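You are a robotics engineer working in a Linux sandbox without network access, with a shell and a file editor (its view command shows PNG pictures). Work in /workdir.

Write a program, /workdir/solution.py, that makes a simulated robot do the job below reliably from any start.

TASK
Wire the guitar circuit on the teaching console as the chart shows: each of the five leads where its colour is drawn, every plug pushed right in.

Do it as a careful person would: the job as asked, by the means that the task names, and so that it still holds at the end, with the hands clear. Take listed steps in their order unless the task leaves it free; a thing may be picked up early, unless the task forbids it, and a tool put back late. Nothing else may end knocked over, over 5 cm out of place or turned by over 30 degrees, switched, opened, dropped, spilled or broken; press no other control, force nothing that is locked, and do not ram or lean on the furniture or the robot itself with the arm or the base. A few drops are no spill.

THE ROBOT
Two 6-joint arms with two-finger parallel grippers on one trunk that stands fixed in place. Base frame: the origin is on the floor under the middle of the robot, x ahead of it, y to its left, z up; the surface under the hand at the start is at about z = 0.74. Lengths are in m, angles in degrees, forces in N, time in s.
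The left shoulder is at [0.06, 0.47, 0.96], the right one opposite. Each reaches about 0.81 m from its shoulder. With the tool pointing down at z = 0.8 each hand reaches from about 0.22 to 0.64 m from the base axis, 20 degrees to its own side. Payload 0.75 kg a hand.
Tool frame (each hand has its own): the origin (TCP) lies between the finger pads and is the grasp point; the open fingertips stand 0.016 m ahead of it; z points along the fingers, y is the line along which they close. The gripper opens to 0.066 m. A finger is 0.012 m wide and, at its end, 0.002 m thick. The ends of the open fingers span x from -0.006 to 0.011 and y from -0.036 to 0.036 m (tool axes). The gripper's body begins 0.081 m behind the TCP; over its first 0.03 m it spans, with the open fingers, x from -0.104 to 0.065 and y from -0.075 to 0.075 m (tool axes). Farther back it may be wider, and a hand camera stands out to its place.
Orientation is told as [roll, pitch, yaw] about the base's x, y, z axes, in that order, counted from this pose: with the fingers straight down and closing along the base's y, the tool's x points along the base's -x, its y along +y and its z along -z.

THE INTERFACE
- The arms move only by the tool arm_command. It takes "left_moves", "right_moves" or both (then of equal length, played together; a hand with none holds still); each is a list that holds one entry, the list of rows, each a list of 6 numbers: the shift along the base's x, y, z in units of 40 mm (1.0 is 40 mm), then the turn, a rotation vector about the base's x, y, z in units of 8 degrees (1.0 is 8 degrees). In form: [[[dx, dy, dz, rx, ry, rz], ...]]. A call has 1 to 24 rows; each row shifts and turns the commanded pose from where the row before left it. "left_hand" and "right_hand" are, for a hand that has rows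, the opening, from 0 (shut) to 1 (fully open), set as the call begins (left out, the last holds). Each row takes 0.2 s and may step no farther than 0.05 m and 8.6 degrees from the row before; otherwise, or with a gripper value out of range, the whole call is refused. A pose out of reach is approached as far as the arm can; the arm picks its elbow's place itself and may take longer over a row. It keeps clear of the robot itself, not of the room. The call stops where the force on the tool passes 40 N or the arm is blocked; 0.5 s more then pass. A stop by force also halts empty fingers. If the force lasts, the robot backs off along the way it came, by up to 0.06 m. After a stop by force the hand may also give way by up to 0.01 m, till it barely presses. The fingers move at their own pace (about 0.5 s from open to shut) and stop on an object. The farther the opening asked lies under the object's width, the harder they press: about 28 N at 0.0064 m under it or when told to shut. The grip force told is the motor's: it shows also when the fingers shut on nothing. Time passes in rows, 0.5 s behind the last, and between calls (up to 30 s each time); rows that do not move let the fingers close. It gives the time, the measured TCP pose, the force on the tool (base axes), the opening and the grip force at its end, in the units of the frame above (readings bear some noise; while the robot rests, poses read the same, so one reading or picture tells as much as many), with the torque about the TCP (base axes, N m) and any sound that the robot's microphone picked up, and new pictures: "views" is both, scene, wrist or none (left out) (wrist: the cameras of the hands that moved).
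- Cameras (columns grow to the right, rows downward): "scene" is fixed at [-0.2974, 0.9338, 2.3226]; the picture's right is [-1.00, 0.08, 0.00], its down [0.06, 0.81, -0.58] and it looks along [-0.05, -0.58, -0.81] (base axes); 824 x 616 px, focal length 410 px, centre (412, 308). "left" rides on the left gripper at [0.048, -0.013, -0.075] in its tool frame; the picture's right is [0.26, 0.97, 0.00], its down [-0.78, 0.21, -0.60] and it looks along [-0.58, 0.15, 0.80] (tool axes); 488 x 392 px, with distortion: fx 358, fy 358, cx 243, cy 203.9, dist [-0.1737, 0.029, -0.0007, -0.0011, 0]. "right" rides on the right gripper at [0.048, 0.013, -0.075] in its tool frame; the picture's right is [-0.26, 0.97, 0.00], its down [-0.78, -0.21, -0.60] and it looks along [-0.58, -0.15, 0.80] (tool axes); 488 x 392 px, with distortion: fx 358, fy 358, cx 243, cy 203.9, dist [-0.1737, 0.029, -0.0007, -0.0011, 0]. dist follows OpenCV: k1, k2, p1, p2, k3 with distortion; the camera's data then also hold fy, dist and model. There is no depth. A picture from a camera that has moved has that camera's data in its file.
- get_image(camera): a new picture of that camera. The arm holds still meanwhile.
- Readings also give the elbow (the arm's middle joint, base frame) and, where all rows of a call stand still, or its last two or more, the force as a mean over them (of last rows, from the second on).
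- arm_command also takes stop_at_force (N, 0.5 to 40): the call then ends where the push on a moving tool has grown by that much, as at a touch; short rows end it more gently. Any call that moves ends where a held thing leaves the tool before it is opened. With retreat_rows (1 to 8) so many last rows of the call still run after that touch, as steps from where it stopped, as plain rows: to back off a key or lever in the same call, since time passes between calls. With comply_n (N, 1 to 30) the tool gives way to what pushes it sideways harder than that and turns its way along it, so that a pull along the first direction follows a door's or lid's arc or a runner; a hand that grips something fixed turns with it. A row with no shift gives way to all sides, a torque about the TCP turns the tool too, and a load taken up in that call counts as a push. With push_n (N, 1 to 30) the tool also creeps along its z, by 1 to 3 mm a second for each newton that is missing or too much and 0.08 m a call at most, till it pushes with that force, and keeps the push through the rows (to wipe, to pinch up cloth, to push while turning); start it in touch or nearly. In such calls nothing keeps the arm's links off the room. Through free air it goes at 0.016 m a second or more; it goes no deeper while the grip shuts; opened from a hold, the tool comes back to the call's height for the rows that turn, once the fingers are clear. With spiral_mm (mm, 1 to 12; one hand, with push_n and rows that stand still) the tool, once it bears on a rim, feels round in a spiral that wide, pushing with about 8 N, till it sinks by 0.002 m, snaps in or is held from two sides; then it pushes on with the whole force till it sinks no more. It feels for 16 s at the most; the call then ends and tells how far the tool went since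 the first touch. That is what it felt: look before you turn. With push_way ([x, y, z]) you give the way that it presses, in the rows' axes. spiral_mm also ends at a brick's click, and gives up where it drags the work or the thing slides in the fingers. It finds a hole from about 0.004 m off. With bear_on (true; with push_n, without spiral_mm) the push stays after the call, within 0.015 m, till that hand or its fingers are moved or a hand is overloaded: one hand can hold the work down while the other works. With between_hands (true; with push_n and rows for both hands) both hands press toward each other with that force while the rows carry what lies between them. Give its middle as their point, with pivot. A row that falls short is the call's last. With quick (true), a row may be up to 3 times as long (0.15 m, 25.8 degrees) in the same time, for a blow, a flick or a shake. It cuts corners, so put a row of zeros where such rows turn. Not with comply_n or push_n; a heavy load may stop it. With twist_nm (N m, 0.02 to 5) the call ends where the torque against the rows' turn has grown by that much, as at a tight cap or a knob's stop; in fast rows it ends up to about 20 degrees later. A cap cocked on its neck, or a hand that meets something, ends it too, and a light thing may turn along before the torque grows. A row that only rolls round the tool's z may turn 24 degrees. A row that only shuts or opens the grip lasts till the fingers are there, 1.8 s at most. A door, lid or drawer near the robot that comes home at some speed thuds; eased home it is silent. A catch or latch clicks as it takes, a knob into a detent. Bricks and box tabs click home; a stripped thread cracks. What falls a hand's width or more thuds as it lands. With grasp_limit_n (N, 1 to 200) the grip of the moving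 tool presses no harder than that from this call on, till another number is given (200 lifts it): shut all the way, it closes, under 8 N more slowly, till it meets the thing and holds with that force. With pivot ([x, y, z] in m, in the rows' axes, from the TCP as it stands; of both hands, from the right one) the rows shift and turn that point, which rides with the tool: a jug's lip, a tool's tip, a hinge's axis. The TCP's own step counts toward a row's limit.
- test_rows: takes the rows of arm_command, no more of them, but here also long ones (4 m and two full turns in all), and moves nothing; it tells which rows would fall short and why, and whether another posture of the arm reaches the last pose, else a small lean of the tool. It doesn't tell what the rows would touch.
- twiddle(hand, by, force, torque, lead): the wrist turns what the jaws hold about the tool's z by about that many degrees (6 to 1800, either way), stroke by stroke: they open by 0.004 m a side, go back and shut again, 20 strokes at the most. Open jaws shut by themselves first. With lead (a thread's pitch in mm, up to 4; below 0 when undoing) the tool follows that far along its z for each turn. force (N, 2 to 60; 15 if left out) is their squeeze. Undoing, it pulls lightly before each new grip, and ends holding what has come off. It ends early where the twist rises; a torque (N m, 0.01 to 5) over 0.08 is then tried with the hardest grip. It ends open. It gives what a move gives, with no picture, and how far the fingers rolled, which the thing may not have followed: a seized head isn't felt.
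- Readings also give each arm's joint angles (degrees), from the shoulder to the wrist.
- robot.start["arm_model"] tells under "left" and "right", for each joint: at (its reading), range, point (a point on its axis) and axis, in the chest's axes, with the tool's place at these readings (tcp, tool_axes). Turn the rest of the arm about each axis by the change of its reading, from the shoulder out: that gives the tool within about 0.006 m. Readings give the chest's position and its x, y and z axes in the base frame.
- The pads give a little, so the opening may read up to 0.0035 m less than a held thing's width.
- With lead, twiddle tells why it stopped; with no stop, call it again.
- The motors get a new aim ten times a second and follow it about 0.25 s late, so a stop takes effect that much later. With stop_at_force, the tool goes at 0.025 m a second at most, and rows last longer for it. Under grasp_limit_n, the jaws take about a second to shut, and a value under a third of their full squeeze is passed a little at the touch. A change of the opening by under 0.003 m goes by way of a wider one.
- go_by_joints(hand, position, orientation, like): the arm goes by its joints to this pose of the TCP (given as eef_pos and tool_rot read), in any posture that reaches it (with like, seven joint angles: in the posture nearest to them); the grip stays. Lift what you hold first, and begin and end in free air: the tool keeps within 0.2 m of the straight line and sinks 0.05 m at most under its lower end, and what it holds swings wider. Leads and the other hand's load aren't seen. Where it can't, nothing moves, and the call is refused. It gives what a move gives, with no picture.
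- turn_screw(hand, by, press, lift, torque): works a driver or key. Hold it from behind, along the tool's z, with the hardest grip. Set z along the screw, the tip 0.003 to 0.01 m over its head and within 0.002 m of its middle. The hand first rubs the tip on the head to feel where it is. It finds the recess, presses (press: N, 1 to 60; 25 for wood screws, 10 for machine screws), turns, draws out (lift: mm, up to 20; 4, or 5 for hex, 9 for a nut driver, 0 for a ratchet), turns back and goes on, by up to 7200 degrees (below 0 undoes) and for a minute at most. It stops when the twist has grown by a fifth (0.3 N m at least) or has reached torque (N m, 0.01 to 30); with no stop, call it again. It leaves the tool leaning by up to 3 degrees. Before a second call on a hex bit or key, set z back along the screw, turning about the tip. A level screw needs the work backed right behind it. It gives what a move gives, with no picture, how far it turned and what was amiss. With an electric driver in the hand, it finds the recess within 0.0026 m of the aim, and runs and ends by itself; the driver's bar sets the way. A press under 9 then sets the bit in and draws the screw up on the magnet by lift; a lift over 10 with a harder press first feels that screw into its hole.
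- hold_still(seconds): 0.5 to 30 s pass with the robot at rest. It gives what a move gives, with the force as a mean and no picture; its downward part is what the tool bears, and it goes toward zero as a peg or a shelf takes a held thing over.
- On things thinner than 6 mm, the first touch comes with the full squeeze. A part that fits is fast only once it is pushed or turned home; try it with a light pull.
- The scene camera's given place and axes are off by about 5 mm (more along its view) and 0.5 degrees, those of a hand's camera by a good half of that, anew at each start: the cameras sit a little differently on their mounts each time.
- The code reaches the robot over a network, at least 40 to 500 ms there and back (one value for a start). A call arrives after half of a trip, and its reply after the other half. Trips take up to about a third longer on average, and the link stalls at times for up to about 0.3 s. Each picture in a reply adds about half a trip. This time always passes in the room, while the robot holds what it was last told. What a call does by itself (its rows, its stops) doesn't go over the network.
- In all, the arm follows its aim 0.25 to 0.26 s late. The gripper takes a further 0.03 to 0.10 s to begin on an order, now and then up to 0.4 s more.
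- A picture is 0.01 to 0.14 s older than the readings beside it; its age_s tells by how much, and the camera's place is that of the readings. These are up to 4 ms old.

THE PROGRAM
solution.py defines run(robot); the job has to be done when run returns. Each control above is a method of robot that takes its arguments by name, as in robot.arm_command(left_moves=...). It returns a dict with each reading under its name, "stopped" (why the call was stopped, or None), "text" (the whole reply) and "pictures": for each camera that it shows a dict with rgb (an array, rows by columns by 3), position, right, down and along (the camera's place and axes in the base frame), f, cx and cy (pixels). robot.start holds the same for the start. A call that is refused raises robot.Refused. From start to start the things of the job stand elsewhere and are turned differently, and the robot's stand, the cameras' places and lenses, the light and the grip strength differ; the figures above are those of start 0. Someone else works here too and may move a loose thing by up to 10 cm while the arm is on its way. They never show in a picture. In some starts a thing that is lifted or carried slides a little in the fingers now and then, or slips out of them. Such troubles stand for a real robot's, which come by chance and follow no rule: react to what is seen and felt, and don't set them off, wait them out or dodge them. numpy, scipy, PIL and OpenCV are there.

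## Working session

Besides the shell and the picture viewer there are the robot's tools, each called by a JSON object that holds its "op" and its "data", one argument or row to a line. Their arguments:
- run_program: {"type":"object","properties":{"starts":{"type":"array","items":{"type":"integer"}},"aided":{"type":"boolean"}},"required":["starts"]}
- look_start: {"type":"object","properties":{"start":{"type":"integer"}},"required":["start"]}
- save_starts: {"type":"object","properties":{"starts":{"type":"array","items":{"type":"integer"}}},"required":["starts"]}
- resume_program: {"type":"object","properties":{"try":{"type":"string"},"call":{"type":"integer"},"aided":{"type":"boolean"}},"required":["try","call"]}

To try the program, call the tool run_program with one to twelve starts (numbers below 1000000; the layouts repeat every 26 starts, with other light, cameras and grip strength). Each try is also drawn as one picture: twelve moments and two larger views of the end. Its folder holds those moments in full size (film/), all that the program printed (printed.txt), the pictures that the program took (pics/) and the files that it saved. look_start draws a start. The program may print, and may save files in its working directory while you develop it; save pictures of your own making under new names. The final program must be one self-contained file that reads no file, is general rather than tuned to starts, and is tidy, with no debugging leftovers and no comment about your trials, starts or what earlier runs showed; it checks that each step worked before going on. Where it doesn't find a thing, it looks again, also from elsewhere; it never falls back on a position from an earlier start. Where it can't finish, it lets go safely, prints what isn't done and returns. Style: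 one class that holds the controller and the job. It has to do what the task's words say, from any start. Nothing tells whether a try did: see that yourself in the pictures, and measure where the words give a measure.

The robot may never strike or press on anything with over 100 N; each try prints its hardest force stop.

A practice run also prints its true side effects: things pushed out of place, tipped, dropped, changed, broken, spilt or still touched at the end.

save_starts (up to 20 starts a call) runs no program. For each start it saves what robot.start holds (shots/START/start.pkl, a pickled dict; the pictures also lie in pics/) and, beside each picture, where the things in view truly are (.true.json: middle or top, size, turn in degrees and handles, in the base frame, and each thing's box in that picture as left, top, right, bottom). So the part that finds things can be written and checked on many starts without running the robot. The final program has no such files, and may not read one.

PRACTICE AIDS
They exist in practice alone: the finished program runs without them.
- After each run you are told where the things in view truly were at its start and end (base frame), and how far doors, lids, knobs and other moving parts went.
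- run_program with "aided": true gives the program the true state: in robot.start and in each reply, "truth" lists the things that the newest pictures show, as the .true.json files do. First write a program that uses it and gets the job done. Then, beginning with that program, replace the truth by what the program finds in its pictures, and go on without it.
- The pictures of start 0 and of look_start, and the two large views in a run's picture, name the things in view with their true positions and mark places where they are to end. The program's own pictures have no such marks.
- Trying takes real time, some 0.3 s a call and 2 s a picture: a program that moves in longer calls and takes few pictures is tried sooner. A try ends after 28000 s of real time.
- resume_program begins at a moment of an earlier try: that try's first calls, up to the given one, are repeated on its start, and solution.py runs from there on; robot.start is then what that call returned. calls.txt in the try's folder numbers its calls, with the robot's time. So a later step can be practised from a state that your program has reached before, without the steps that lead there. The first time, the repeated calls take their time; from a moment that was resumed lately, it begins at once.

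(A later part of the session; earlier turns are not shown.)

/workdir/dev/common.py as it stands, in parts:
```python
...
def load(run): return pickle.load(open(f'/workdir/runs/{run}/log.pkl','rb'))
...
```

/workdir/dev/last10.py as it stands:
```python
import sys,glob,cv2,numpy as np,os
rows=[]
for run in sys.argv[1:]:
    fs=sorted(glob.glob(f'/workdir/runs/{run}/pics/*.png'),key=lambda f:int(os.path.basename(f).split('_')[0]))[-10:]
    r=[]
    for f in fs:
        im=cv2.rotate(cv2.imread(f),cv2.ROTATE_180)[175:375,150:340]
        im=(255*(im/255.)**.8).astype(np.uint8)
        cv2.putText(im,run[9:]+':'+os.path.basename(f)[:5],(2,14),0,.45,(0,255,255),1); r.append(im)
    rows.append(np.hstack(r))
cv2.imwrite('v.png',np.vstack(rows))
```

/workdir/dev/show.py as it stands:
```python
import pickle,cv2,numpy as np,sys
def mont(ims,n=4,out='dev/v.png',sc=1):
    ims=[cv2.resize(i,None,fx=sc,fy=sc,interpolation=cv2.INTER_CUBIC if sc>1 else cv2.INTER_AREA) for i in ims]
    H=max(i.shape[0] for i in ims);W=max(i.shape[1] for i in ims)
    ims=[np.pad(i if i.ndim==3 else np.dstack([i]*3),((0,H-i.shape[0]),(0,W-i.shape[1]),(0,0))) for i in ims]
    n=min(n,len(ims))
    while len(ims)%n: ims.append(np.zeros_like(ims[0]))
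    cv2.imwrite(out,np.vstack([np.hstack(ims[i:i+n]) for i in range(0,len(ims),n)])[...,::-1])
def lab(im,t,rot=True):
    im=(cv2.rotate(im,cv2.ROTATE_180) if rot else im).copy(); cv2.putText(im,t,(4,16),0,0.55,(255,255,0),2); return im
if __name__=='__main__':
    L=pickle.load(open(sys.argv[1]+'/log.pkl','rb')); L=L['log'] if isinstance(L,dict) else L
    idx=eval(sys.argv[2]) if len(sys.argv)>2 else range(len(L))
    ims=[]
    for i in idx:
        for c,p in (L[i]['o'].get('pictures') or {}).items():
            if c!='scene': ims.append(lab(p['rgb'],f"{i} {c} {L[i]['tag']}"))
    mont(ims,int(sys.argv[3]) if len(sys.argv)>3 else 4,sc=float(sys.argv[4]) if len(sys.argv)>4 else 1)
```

View /workdir/dev/v.png

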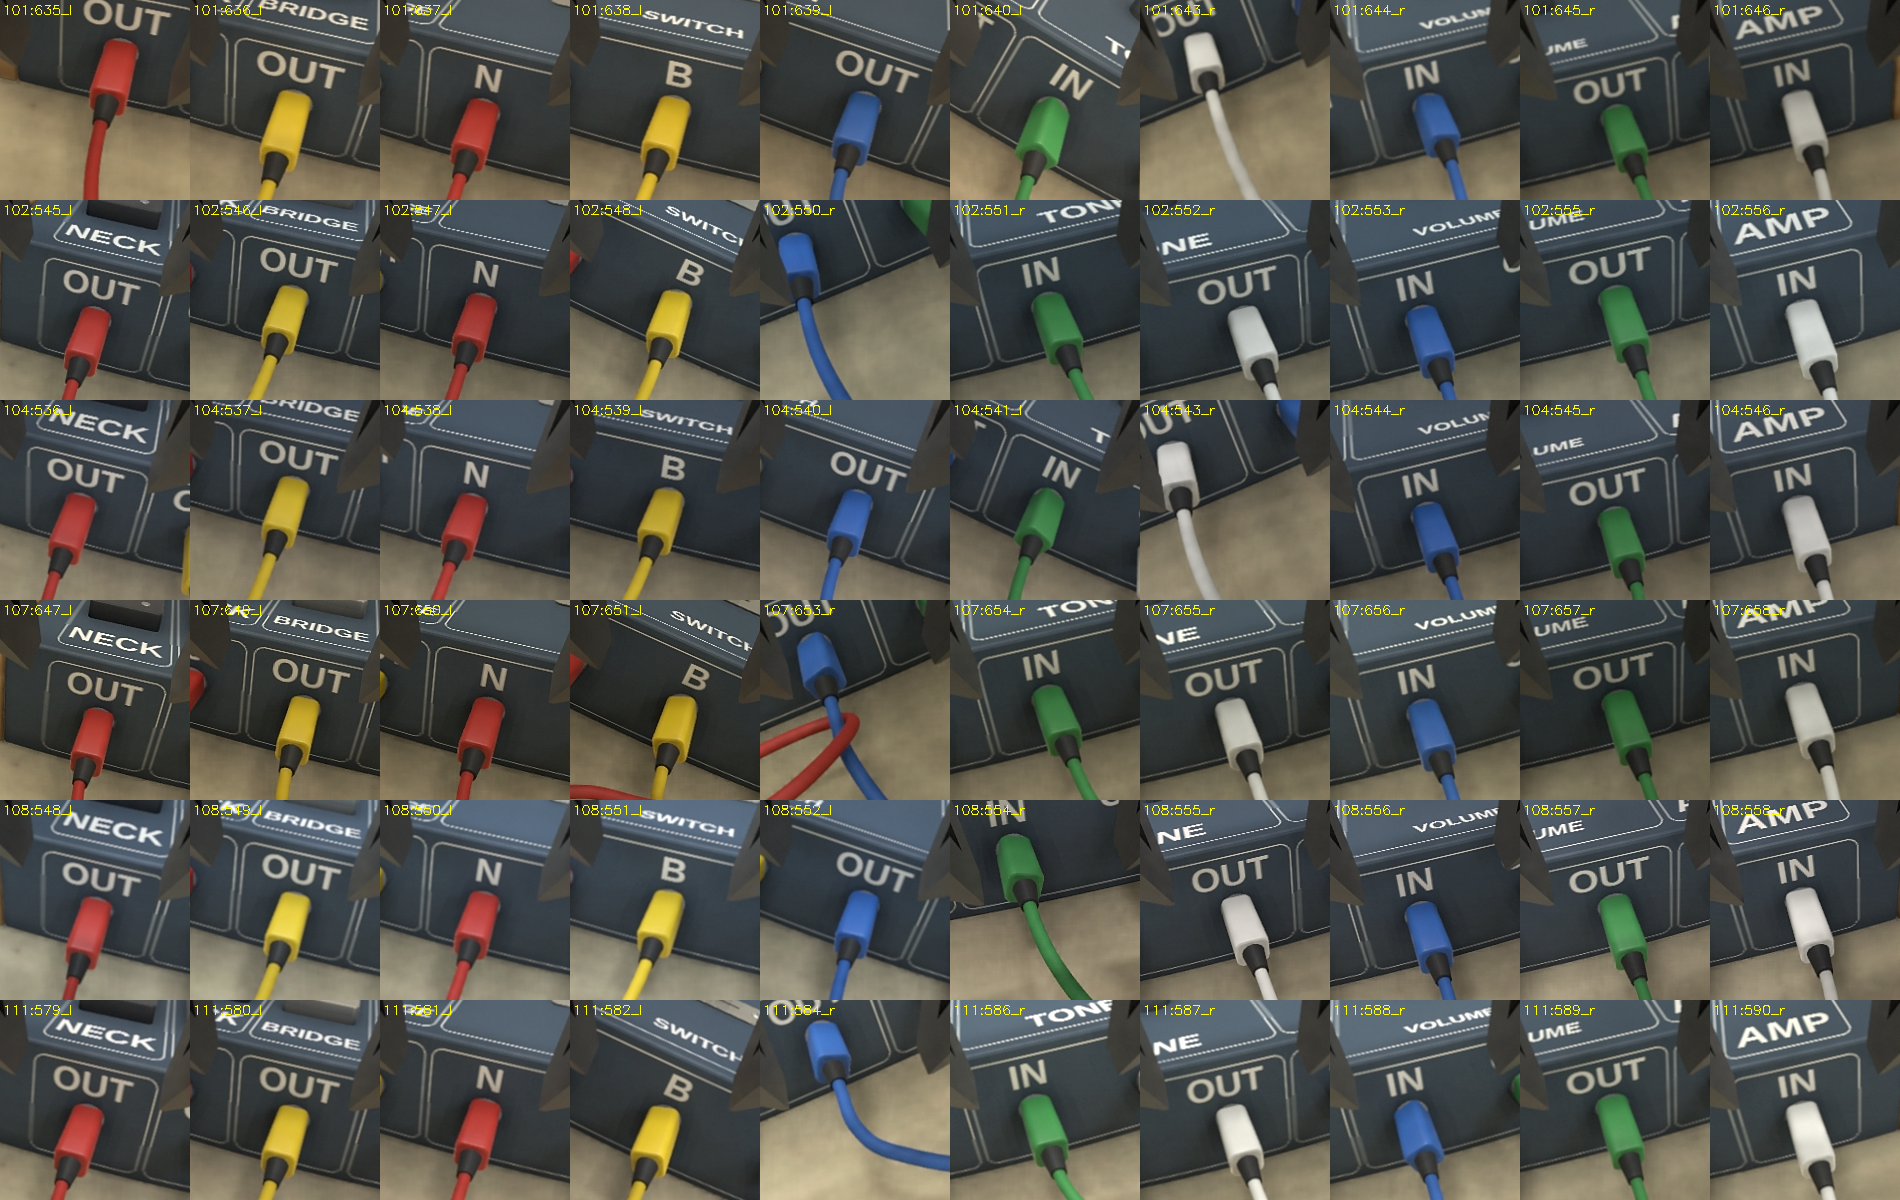

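{"op": "run_program", "data": {
  "starts": [112,113,114,115,116,117,118,119,120,121,122,123]
}}

```text
start 112: the program ran to its end; ended at 1015 s after 583 calls; force stops 1, the hardest at 40 N; side effects: none; picture: runs/028_start112/film.png
truly, at the start (base frame, m): red lead middle [0.341, 0.01, 0.744]; red plug middle [0.473, -0.012, 0.746], turned -109.0 degrees; red plug middle [0.454, -0.06, 0.747], turned -109.0 degrees; yellow lead middle [0.273, 0.125, 0.743]; yellow plug middle [0.405, 0.103, 0.746], turned -111.0 degrees; yellow plug middle [0.386, 0.052, 0.746], turned -111.0 degrees; blue lead middle [0.34, -0.064, 0.744]; blue plug middle [0.454, -0.119, 0.746], turned -130.0 degrees; blue plug middle [0.435, -0.166, 0.746], turned -127.0 degrees; green lead middle [0.355, -0.458, 0.743]; green plug middle [0.459, -0.374, 0.746], turned -63.0 degrees; green plug middle [0.484, -0.422, 0.746], turned -63.0 degrees; white lead middle [0.357, -0.268, 0.743]; white plug middle [0.486, -0.233, 0.746], turned -87.0 degrees; white plug middle [0.489, -0.287, 0.746], turned -87.0 degrees
truly, at the end (base frame, m): red lead middle [0.408, 0.023, 0.757]; red plug middle [0.536, 0.087, 0.772], turned -90.0 degrees; red plug middle [0.536, -0.022, 0.772], turned -90.0 degrees; yellow lead middle [0.416, 0.004, 0.754]; yellow plug middle [0.536, 0.032, 0.772], turned -90.0 degrees; yellow plug middle [0.536, -0.077, 0.772], turned -90.0 degrees; blue lead middle [0.419, -0.188, 0.757]; blue plug middle [0.536, -0.132, 0.772], turned -90.0 degrees; blue plug middle [0.536, -0.297, 0.772], turned -90.0 degrees; green lead middle [0.413, -0.286, 0.757]; green plug middle [0.536, -0.353, 0.772], turned -90.0 degrees; white lead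 middle [0.413, -0.314, 0.757]; white plug middle [0.536, -0.407, 0.772], turned -90.0 degrees; knurled brass nut middle [0.485, 0.44, 0.745], turned -90.0 degrees; hand rest middle [0.482, 0.555, 0.745], turned 0.0 degrees
Setback: the red plug is not seen right in.

start 113: the program ran to its end; ended at 914 s after 517 calls; force stops 0; side effects: none; picture: runs/028_start113/film.png
truly, at the start (base frame, m): red lead middle [0.286, -0.022, 0.743]; red plug middle [0.417, 0.007, 0.746], turned -89.0 degrees; red plug middle [0.418, -0.047, 0.746], turned -89.0 degrees; yellow lead middle [0.286, 0.099, 0.743]; yellow plug middle [0.419, 0.113, 0.746], turned -95.0 degrees; yellow plug middle [0.414, 0.06, 0.746], turned -95.0 degrees; blue lead middle [0.306, -0.149, 0.743]; blue plug middle [0.439, -0.137, 0.746], turned -96.0 degrees; blue plug middle [0.433, -0.19, 0.746], turned -96.0 degrees; green lead middle [0.312, -0.479, 0.742]; green plug middle [0.401, -0.379, 0.746], turned -53.0 degrees; green plug middle [0.433, -0.422, 0.746], turned -53.0 degrees; white lead middle [0.33, -0.324, 0.743]; white plug middle [0.441, -0.25, 0.746], turned -68.0 degrees; white plug middle [0.461, -0.3, 0.746], turned -68.0 degrees
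truly, at the end (base frame, m): red lead middle [0.408, 0.039, 0.756]; red plug middle [0.536, 0.087, 0.772], turned -90.0 degrees; red plug middle [0.536, -0.023, 0.772], turned -89.0 degrees; yellow lead middle [0.407, -0.027, 0.759]; yellow plug middle [0.536, 0.032, 0.772], turned -90.0 degrees; yellow plug middle [0.536, -0.077, 0.772], turned -90.0 degrees; blue lead middle [0.411, -0.214, 0.757]; green lead middle [0.411, -0.27, 0.756]; green plug middle [0.536, -0.352, 0.772], turned -90.0 degrees; white lead middle [0.413, -0.317, 0.755]; white plug middle [0.536, -0.407, 0.772], turned -90.0 degrees; knurled brass nut middle [0.485, 0.44, 0.745], turned -90.0 degrees; hand rest middle [0.482, 0.555, 0.745], turned 0.0 degrees
Setback: the blue plug sits badly between the fingers.

start 114: the program ran to its end; ended at 897 s after 514 calls; force stops 0; side effects: none; picture: runs/028_start114/film.png
truly, at the start (base frame, m): red lead middle [0.327, -0.018, 0.743]; red plug middle [0.433, 0.07, 0.746], turned -60.0 degrees; red plug middle [0.452, 0.02, 0.746], turned -63.0 degrees; yellow lead middle [0.32, 0.135, 0.743]; yellow plug middle [0.43, 0.211, 0.746], turned -67.0 degrees; yellow plug middle [0.451, 0.162, 0.746], turned -67.0 degrees; blue lead middle [0.341, -0.112, 0.759]; blue plug middle [0.456, -0.057, 0.747], turned -154.0 degrees; blue plug middle [0.474, -0.117, 0.746], turned 89.0 degrees; green lead middle [0.352, -0.201, 0.743]; green plug middle [0.478, -0.251, 0.746], turned -124.0 degrees; green plug middle [0.445, -0.293, 0.746], turned -116.0 degrees; white lead middle [0.317, -0.161, 0.744]; white plug middle [0.449, -0.145, 0.746], turned -97.0 degrees; white plug middle [0.446, -0.199, 0.747], turned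 -96.0 degrees
truly, at the end (base frame, m): red lead middle [0.408, 0.124, 0.757]; red plug middle [0.536, 0.078, 0.772], turned -90.0 degrees; yellow lead middle [0.412, 0.101, 0.755]; yellow plug middle [0.536, 0.133, 0.772], turned -90.0 degrees; yellow plug middle [0.536, 0.023, 0.772], turned -90.0 degrees; blue lead middle [0.414, -0.111, 0.768]; blue plug middle [0.536, -0.032, 0.772], turned 90.0 degrees; green lead middle [0.414, -0.188, 0.758]; green plug middle [0.536, -0.087, 0.772], turned -90.0 degrees; white lead middle [0.413, -0.216, 0.756]; white plug middle [0.536, -0.307, 0.772], turned -90.0 degrees

start 115: the program ran to its end; ended at 957 s after 543 calls; force stops 0; side effects: none; picture: runs/028_start115/film.png
truly, at the start (base frame, m): red lead middle [0.331, 0.055, 0.744]; red plug middle [0.46, 0.101, 0.746], turned -82.0 degrees; red plug middle [0.459, 0.055, 0.747], turned -76.0 degrees; yellow lead middle [0.34, 0.213, 0.743]; yellow plug middle [0.471, 0.242, 0.746], turned -89.0 degrees; yellow plug middle [0.471, 0.188, 0.746], turned -89.0 degrees; blue lead middle [0.344, 0.0, 0.744]; blue plug middle [0.476, -0.014, 0.746], turned -107.0 degrees; blue plug middle [0.462, -0.063, 0.746], turned -110.0 degrees; green lead middle [0.321, -0.308, 0.743]; green plug middle [0.454, -0.295, 0.746], turned -96.0 degrees; green plug middle [0.449, -0.349, 0.746], turned -96.0 degrees; white lead middle [0.349, -0.215, 0.743]; white plug middle [0.454, -0.133, 0.746], turned -64.0 degrees; white plug middle [0.478, -0.181, 0.746], turned -64.0 degrees
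truly, at the end (base frame, m): red lead middle [0.411, 0.119, 0.758]; red plug middle [0.536, 0.188, 0.772], turned -90.0 degrees; red plug middle [0.536, 0.078, 0.772], turned -90.0 degrees; yellow lead middle [0.409, 0.09, 0.755]; yellow plug middle [0.536, 0.133, 0.772], turned -90.0 degrees; yellow plug middle [0.536, 0.023, 0.772], turned -90.0 degrees; blue lead middle [0.411, -0.114, 0.758]; blue plug middle [0.536, -0.032, 0.772], turned -91.0 degrees; green lead middle [0.413, -0.185, 0.757]; green plug middle [0.536, -0.087, 0.772], turned -90.0 degrees; white lead middle [0.413, -0.213, 0.757]; knurled brass nut middle [0.485, 0.54, 0.745], turned -90.0 degrees; hand rest middle [0.482, 0.655, 0.745], turned 0.0 degrees

start 116: the program ran to its end; ended at 970 s after 496 calls; force stops 0; side effects: none; picture: runs/028_start116/film.png
truly, at the start (base frame, m): red lead middle [0.29, 0.103, 0.743]; red plug middle [0.42, 0.073, 0.746], turned -115.0 degrees; red plug middle [0.397, 0.024, 0.746], turned -115.0 degrees; yellow lead middle [0.344, 0.215, 0.743]; yellow plug middle [0.47, 0.258, 0.746], turned -83.0 degrees; yellow plug middle [0.477, 0.205, 0.746], turned -83.0 degrees; blue lead middle [0.354, -0.032, 0.743]; blue plug middle [0.482, 0.008, 0.746], turned -84.0 degrees; blue plug middle [0.487, -0.046, 0.746], turned -84.0 degrees; green lead middle [0.319, -0.327, 0.743]; green plug middle [0.443, -0.276, 0.746], turned -79.0 degrees; green plug middle [0.453, -0.33, 0.746], turned -79.0 degrees; white lead middle [0.337, -0.205, 0.743]; white plug middle [0.443, -0.125, 0.746], turned -65.0 degrees; white plug middle [0.467, -0.173, 0.746], turned -65.0 degrees
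truly, at the end (base frame, m): red lead middle [0.408, 0.124, 0.758]; red plug middle [0.536, 0.187, 0.772], turned -90.0 degrees; red plug middle [0.536, 0.077, 0.772], turned -90.0 degrees; yellow lead middle [0.412, 0.101, 0.756]; yellow plug middle [0.536, 0.133, 0.772], turned -90.0 degrees; yellow plug middle [0.536, 0.023, 0.772], turned -90.0 degrees; blue lead middle [0.411, -0.117, 0.759]; blue plug middle [0.536, -0.032, 0.772], turned -90.0 degrees; blue plug middle [0.536, -0.197, 0.772], turned -90.0 degrees; green lead middle [0.414, -0.189, 0.757]; green plug middle [0.536, -0.088, 0.772], turned -90.0 degrees; green plug middle [0.536, -0.253, 0.772], turned -90.0 degrees; white lead middle [0.412, -0.217, 0.756]; white plug middle [0.536, -0.142, 0.772], turned -90.0 degrees; white plug middle [0.536, -0.307, 0.772], turned -90.0 degrees; knurled brass nut middle [0.485, 0.54, 0.745], turned -90.0 degrees

start 117: the program ran to its end; ended at 913 s after 546 calls; force stops 1, the hardest at 40 N; side effects: none; picture: runs/028_start117/film.png
truly, at the start (base frame, m): red lead middle [0.355, 0.054, 0.743]; red plug middle [0.485, 0.084, 0.746], turned -89.0 degrees; red plug middle [0.486, 0.03, 0.746], turned -89.0 degrees; yellow lead middle [0.329, 0.261, 0.743]; yellow plug middle [0.462, 0.25, 0.746], turned -106.0 degrees; yellow plug middle [0.447, 0.198, 0.746], turned -106.0 degrees; blue lead middle [0.314, -0.039, 0.744]; blue plug middle [0.453, -0.021, 0.746], turned -90.0 degrees; blue plug middle [0.436, -0.076, 0.746], turned -95.0 degrees; green lead middle [0.349, -0.362, 0.743]; green plug middle [0.474, -0.314, 0.746], turned -80.0 degrees; green plug middle [0.483, -0.367, 0.746], turned -81.0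 degrees; white lead middle [0.307, -0.091, 0.744]; white plug middle [0.418, -0.133, 0.747], turned -127.0 degrees; white plug middle [0.419, -0.18, 0.746], turned -123.0 degrees
truly, at the end (base frame, m): red lead middle [0.408, 0.123, 0.757]; red plug middle [0.536, 0.187, 0.772], turned -90.0 degrees; red plug middle [0.536, 0.077, 0.772], turned -90.0 degrees; yellow lead middle [0.417, 0.102, 0.754]; yellow plug middle [0.536, 0.133, 0.772], turned -90.0 degrees; yellow plug middle [0.536, 0.022, 0.772], turned -89.0 degrees; blue lead middle [0.416, -0.127, 0.761]; blue plug middle [0.536, -0.033, 0.772], turned -90.0 degrees; green lead middle [0.421, -0.196, 0.755]; green plug middle [0.536, -0.087, 0.772], turned -90.0 degrees; white lead middle [0.415, -0.216, 0.754]; white plug middle [0.536, -0.307, 0.772], turned -90.0 degrees; knurled brass nut middle [0.485, 0.54, 0.745], turned -90.0 degrees; hand rest middle [0.482, 0.655, 0.745], turned 0.0 degrees

start 118: the program ran to its end; ended at 968 s after 546 calls; force stops 0; side effects: none; picture: runs/028_start118/film.png
truly, at the start (base frame, m): red lead middle [0.335, 0.111, 0.743]; red plug middle [0.463, 0.073, 0.746], turned -118.0 degrees; red plug middle [0.438, 0.025, 0.746], turned -118.0 degrees; yellow lead middle [0.328, 0.227, 0.743]; yellow plug middle [0.462, 0.216, 0.746], turned -106.0 degrees; yellow plug middle [0.447, 0.164, 0.746], turned -106.0 degrees; blue lead middle [0.299, -0.074, 0.743]; blue plug middle [0.432, -0.057, 0.746], turned -94.0 degrees; blue plug middle [0.428, -0.111, 0.746], turned -94.0 degrees; green lead middle [0.351, -0.343, 0.743]; green plug middle [0.477, -0.3, 0.746], turned -83.0 degrees; green plug middle [0.484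, -0.353, 0.746], turned -83.0 degrees; white lead middle [0.324, -0.166, 0.743]; white plug middle [0.457, -0.163, 0.746], turned -100.0 degrees; white plug middle [0.448, -0.216, 0.746], turned -100.0 degrees
truly, at the end (base frame, m): red lead middle [0.408, 0.122, 0.759]; red plug middle [0.536, 0.187, 0.772], turned -90.0 degrees; red plug middle [0.536, 0.077, 0.772], turned -90.0 degrees; yellow lead middle [0.411, 0.099, 0.757]; yellow plug middle [0.536, 0.133, 0.772], turned -90.0 degrees; yellow plug middle [0.536, 0.023, 0.772], turned -90.0 degrees; blue lead middle [0.411, -0.111, 0.757]; blue plug middle [0.536, -0.032, 0.772], turned -90.0 degrees; blue plug middle [0.536, -0.197, 0.772], turned -90.0 degrees; green lead middle [0.414, -0.148, 0.758]; green plug middle [0.535, -0.087, 0.772], turned -90.0 degrees; white lead middle [0.411, -0.223, 0.755]; white plug middle [0.536, -0.142, 0.772], turned -90.0 degrees; white plug middle [0.536, -0.307, 0.772], turned -90.0 degrees; knurled brass nut middle [0.485, 0.54, 0.745], turned -90.0 degrees; hand rest middle [0.482, 0.655, 0.745], turned 0.0 degrees
Setback: the fingers did not get a clean hold of the white plug.
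Setback: the right arm was stopped.

start 119: the program ran to its end; ended at 897 s after 540 calls; force stops 0; side effects: none; picture: runs/028_start119/film.png
truly, at the start (base frame, m): red lead middle [0.322, -0.095, 0.744]; red plug middle [0.438, -0.03, 0.746], turned -72.0 degrees; red plug middle [0.453, -0.075, 0.747], turned -73.0 degrees; yellow lead middle [0.306, 0.118, 0.743]; yellow plug middle [0.437, 0.142, 0.746], turned -91.0 degrees; yellow plug middle [0.436, 0.088, 0.746], turned -91.0 degrees; blue lead middle [0.35, -0.128, 0.744]; blue plug middle [0.484, -0.143, 0.746], turned -104.0 degrees; blue plug middle [0.466, -0.19, 0.746], turned -109.0 degrees; green lead middle [0.359, -0.447, 0.743]; green plug middle [0.455, -0.353, 0.746], turned -57.0 degrees; green plug middle [0.484, -0.399, 0.746], turned -57.0 degrees; white lead middle [0.342, -0.27, 0.743]; white plug middle [0.474, -0.25, 0.746], turned -93.0 degrees; white plug middle [0.471, -0.304, 0.746], turned -93.0 degrees
truly, at the end (base frame, m): red lead middle [0.421, -0.008, 0.757]; red plug middle [0.536, 0.087, 0.772], turned -89.0 degrees; red plug middle [0.536, -0.023, 0.772], turned -90.0 degrees; yellow lead middle [0.412, -0.012, 0.753]; yellow plug middle [0.536, 0.033, 0.772], turned -90.0 degrees; yellow plug middle [0.536, -0.078, 0.772], turned -89.0 degrees; blue lead middle [0.432, -0.169, 0.762]; blue plug middle [0.536, -0.132, 0.772], turned -90.0 degrees; blue plug middle [0.536, -0.297, 0.772], turned -90.0 degrees; green lead middle [0.413, -0.287, 0.757]; green plug middle [0.536, -0.352, 0.772], turned -90.0 degrees; white lead middle [0.413, -0.311, 0.756]; white plug middle [0.536, -0.407, 0.772], turned -90.0 degrees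; knurled brass nut middle [0.485, 0.44, 0.745], turned -90.0 degrees; hand rest middle [0.482, 0.555, 0.745], turned 0.0 degrees
Setback: the blue plug sits badly between the fingers.

start 120: the program ran to its end; ended at 946 s after 532 calls; force stops 0; side effects: none; picture: runs/028_start120/film.png
truly, at the start (base frame, m): red lead middle [0.314, 0.121, 0.745]; red plug middle [0.435, 0.144, 0.748], turned 107.0 degrees; red plug middle [0.442, 0.083, 0.746], turned 71.0 degrees; yellow lead middle [0.346, 0.27, 0.743]; yellow plug middle [0.48, 0.275, 0.746], turned -99.0 degrees; yellow plug middle [0.471, 0.222, 0.746], turned -99.0 degrees; blue lead middle [0.309, 0.036, 0.743]; blue plug middle [0.444, -0.002, 0.746], turned -115.0 degrees; blue plug middle [0.409, -0.04, 0.746], turned -109.0 degrees; green lead middle [0.307, -0.264, 0.743]; green plug middle [0.439, -0.244, 0.746], turned -93.0 degrees; green plug middle [0.436, -0.298, 0.746], turned -93.0 degrees; white lead middle [0.332, -0.12, 0.743]; white plug middle [0.464, -0.095, 0.746], turned -91.0 degrees; white plug middle [0.463, -0.149, 0.746], turned -91.0 degrees
truly, at the end (base frame, m): red lead middle [0.422, 0.169, 0.76]; red plug middle [0.536, 0.237, 0.772], turned 90.0 degrees; red plug middle [0.536, 0.127, 0.772], turned 91.0 degrees; yellow lead middle [0.408, 0.134, 0.756]; yellow plug middle [0.536, 0.183, 0.772], turned -90.0 degrees; yellow plug middle [0.536, 0.073, 0.772], turned -90.0 degrees; blue lead middle [0.411, -0.065, 0.758]; blue plug middle [0.536, 0.017, 0.772], turned -90.0 degrees; green lead middle [0.413, -0.136, 0.758]; green plug middle [0.536, -0.038, 0.772], turned -90.0 degrees; white lead middle [0.413, -0.161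, 0.757]; white plug middle [0.536, -0.092, 0.772], turned -90.0 degrees; knurled brass nut middle [0.485, 0.59, 0.745], turned -90.0 degrees
Setback: the red plug slipped out.

start 121: the program ran to its end; ended at 1045 s after 515 calls; force stops 0; side effects: none; picture: runs/028_start121/film.png
truly, at the start (base frame, m): red lead middle [0.309, 0.19, 0.743]; red plug middle [0.433, 0.139, 0.746], turned -124.0 degrees; red plug middle [0.403, 0.094, 0.746], turned -124.0 degrees; yellow lead middle [0.32, 0.234, 0.743]; yellow plug middle [0.447, 0.275, 0.746], turned -84.0 degrees; yellow plug middle [0.453, 0.221, 0.746], turned -84.0 degrees; blue lead middle [0.313, 0.004, 0.743]; blue plug middle [0.447, -0.003, 0.746], turned -105.0 degrees; blue plug middle [0.433, -0.055, 0.746], turned -105.0 degrees; green lead middle [0.337, -0.293, 0.743]; green plug middle [0.436, -0.204, 0.746], turned -60.0 degrees; green plug middle [0.463, -0.251, 0.746], turned -60.0 degrees; white lead middle [0.338, -0.126, 0.743]; white plug middle [0.468, -0.094, 0.746], turned -88.0 degrees; white plug middle [0.47, -0.148, 0.746], turned -88.0 degrees
truly, at the end (base frame, m): red lead middle [0.408, 0.183, 0.767]; red plug middle [0.536, 0.237, 0.772], turned -102.0 degrees; red plug middle [0.536, 0.127, 0.772], turned -90.0 degrees; yellow lead middle [0.407, 0.131, 0.756]; yellow plug middle [0.536, 0.182, 0.772], turned -90.0 degrees; yellow plug middle [0.536, 0.073, 0.772], turned -90.0 degrees; blue lead middle [0.411, -0.064, 0.758]; blue plug middle [0.536, 0.018, 0.772], turned -90.0 degrees; green lead middle [0.413, -0.135, 0.757]; green plug middle [0.535, -0.038, 0.772], turned -90.0 degrees; white lead middle [0.413, -0.16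, 0.757]; white plug middle [0.536, -0.092, 0.772], turned -90.0 degrees; knurled brass nut middle [0.485, 0.59, 0.745], turned -90.0 degrees
Setback: the fingers did not get a clean hold of the red plug.

start 122: the program ran to its end; ended at 1141 s after 625 calls; force stops 0; side effects: none; picture: runs/028_start122/film.png
truly, at the start (base frame, m): red lead middle [0.329, -0.056, 0.744]; red plug middle [0.422, 0.04, 0.746], turned -55.0 degrees; red plug middle [0.452, -0.005, 0.746], turned -55.0 degrees; yellow lead middle [0.323, 0.195, 0.743]; yellow plug middle [0.45, 0.152, 0.746], turned -120.0 degrees; yellow plug middle [0.423, 0.106, 0.746], turned -120.0 degrees; blue lead middle [0.305, -0.12, 0.744]; blue plug middle [0.433, -0.085, 0.747], turned -87.0 degrees; blue plug middle [0.438, -0.139, 0.746], turned -86.0 degrees; green lead middle [0.29, -0.298, 0.744]; green plug middle [0.416, -0.308, 0.746], turned -109.0 degrees; green plug middle [0.415, -0.363, 0.746], turned -108.0 degrees; white lead middle [0.272, -0.223, 0.744]; white plug middle [0.405, -0.179, 0.746], turned -82.0 degrees; white plug middle [0.398, -0.233, 0.746], turned -79.0 degrees
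truly, at the end (base frame, m): red lead middle [0.418, 0.075, 0.76]; red plug middle [0.536, 0.027, 0.772], turned -90.0 degrees; red plug middle [0.536, 0.137, 0.772], turned -90.0 degrees; yellow lead middle [0.414, 0.054, 0.756]; yellow plug middle [0.536, 0.082, 0.772], turned -90.0 degrees; yellow plug middle [0.536, -0.027, 0.772], turned -90.0 degrees; blue lead middle [0.414, -0.178, 0.757]; blue plug middle [0.536, -0.082, 0.772], turned -90.0 degrees; green lead middle [0.411, -0.219, 0.756]; green plug middle [0.536, -0.138, 0.772], turned -90.0 degrees; green plug middle [0.536, -0.302, 0.772], turned -90.0 degrees; white lead middle [0.411, -0.275, 0.755]; white plug middle [0.536, -0.193, 0.772], turned -90.0 degrees; white plug middle [0.536, -0.357, 0.772], turned -90.0 degrees; knurled brass nut middle [0.485, 0.49, 0.745], turned -90.0 degrees; hand rest middle [0.482, 0.605, 0.745], turned 0.0 degrees
Setback: the fingers did not get a clean hold of the red plug.

start 123: the program ran to its end; ended at 1045 s after 526 calls; force stops 0; side effects: none; picture: runs/028_start123/film.png
truly, at the start (base frame, m): red lead middle [0.331, 0.182, 0.745]; red plug middle [0.465, 0.165, 0.746], turned -108.0 degrees; red plug middle [0.445, 0.114, 0.746], turned -111.0 degrees; yellow lead middle [0.291, 0.24, 0.743]; yellow plug middle [0.402, 0.316, 0.746], turned -67.0 degrees; yellow plug middle [0.422, 0.265, 0.746], turned -69.0 degrees; blue lead middle [0.296, 0.014, 0.743]; blue plug middle [0.425, 0.051, 0.746], turned -86.0 degrees; blue plug middle [0.429, -0.003, 0.746], turned -86.0 degrees; green lead middle [0.297, -0.187, 0.743]; green plug middle [0.422, -0.141, 0.746], turned -82.0 degrees; green plug middle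 [0.43, -0.194, 0.746], turned -82.0 degrees; white lead middle [0.352, -0.108, 0.743]; white plug middle [0.47, -0.046, 0.746], turned -74.0 degrees; white plug middle [0.485, -0.097, 0.746], turned -74.0 degrees
truly, at the end (base frame, m): red lead middle [0.417, 0.232, 0.759]; red plug middle [0.536, 0.287, 0.772], turned 90.0 degrees; red plug middle [0.536, 0.177, 0.772], turned 91.0 degrees; yellow lead middle [0.421, 0.212, 0.76]; yellow plug middle [0.536, 0.233, 0.772], turned -90.0 degrees; yellow plug middle [0.536, 0.123, 0.772], turned -91.0 degrees; blue lead middle [0.411, -0.013, 0.755]; blue plug middle [0.536, 0.067, 0.772], turned -90.0 degrees; blue plug middle [0.536, -0.097, 0.772], turned -90.0 degrees; green lead middle [0.415, -0.092, 0.758]; green plug middle [0.536, 0.012, 0.772], turned -89.0 degrees; white lead middle [0.417, -0.113, 0.761]; white plug middle [0.536, -0.043, 0.772], turned -89.0 degrees; knurled brass nut middle [0.485, 0.64, 0.745], turned -90.0 degrees
```

```bash
cd /workdir/dev; python3 last10.py 028_start112 028_start113 028_start114 028_start115 028_start117 028_start118; cp v.png v1.png; python3 last10.py 028_start119 028_start120 028_start121 028_start122 028_start123 028_start116; cp v.png v2.png
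cat > so.py <<'EOF'
from common import *
import glob,os
vals=[];after=[]
for d in sorted(glob.glob('/workdir/runs/02[56]_*')):
    L=load(os.path.basename(d))['log']; row=[]
    for i,e in enumerate(L):
        for n in e['notes']:
            if n[0]=='socket' and n[2] is not None:
                if 'inspect' in str(e['tags']) and 'push_home' not in str(e['tags']): vals.append(n[2]); row.append(round(n[2],1))
                elif 'push_home' in str(e['tags']): after.append(n[2])
    print(os.path.basename(d),row)
for v in (vals,after): print(len(v),np.percentile(v,[1,5,25,50,75,90,95,98]))
EOF
python3 so.py
```

```text
025_start10 [-0.1, 0.0, -0.2, 0.5, -0.1, -0.0, -0.4, -0.1, -0.0, -0.2]
025_start11 [0.3, 0.2, -0.4, 0.4, -0.5, 0.4, -0.3, -0.1, -0.0, -0.3]
025_start12 [-0.1, 0.2, -0.3, 0.4, 0.4, 0.3, -0.1, 0.0, -0.1, -0.3]
025_start13 [-0.2, 0.2, -0.3, 0.4, 0.3, 0.4, -0.2, -0.1, -0.0, -0.1]
025_start14 [0.4, 0.1, -0.4, 0.3, -0.2, 0.3, -0.1, -0.5, -0.0, -0.4]
025_start16 [-0.1, 0.2, -0.3, 0.5, 0.1, 0.3, 0.1, -0.4, 0.1, -0.2]
025_start3 [0.2, 0.1, 0.0, -0.2, 0.4, 0.1, -0.3, -0.2, -0.2, -0.4, 1.0]
025_start5 [0.5, 0.5, 0.6, 0.7, -0.7, 0.3, -0.1, 0.1, 0.1, -0.2]
025_start6 [10.1, -0.2, -0.1, 0.1, 0.3, 0.1, 0.5, -0.4, 0.2, 0.1, -0.3]
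025_start7 [6.5, 0.7, 0.5, -0.3, 0.4, -0.4, 0.2, 0.2, 0.2, -0.3]
025_start8 [0.4, 0.5, 0.5, 0.8, 0.1, 0.3, -0.3, 0.0, 0.1, -0.1]
025_start9 [2.6, 0.2, -0.2, -0.3, 0.8, -0.3, -0.0, -0.0, -0.3, 0.1, -0.4]
026_start43 [0.1, -0.1, 0.7, 5.1, -0.2, 0.4, -0.4, -0.3, 0.2, -0.0]
026_start44 [0.0, 0.2, 0.3, 0.6, 1.5, 0.1, -0.3, -0.0, -0.0, -0.2]
026_start45 [-0.3, -0.0, 0.1, 0.3, -0.2, 0.3, 0.1, 0.3, -0.0, 0.0]
026_start46 [-0.2, -0.2, -0.4, 0.7, -0.0, 0.6, -0.6, -0.2, 0.1, -0.2]
026_start47 [-0.0, 0.3, -0.2, 0.5, -0.2, 0.3, -0.3, -0.4, 0.0, -0.5]
026_start48 [0.2, 0.2, 0.4, 1.1, 0.1, 0.2, -0.3, -0.3, 0.0, -0.2]
026_start49 [0.1, 0.2, -0.3, 0.4, 0.2, 0.6, -0.2, -0.2, 0.2, -0.2]
026_start50 [-0.2, 0.1, 0.3, 0.4, -0.3, 0.2, -0.2, -0.0, -0.0, -0.4]
026_start51 [-0.1, 0.2, -0.3, 0.4, 0.6, 0.4, 0.1, 0.2, 0.3, -0.1]
026_start52 [0.0, 0.1, -0.4, 0.4, -0.3, 0.5, 0.4, 0.2, 0.3, 0.1]
026_start53 [0.4, 0.1, -0.0, 0.6, -0.3, -0.2, -0.1, 0.2, 0.0, -0.1]
026_start54 [0.5, -0.1, -0.2, 0.2, -0.1, 0.3, -0.5, -0.1, -0.1, -0.0]
243 [-0.53 -0.39 -0.2   0.02  0.29  0.47  0.66  1.18]
245 [-0.6  -0.51 -0.36 -0.25 -0.12  0.01  0.13  0.33]
```

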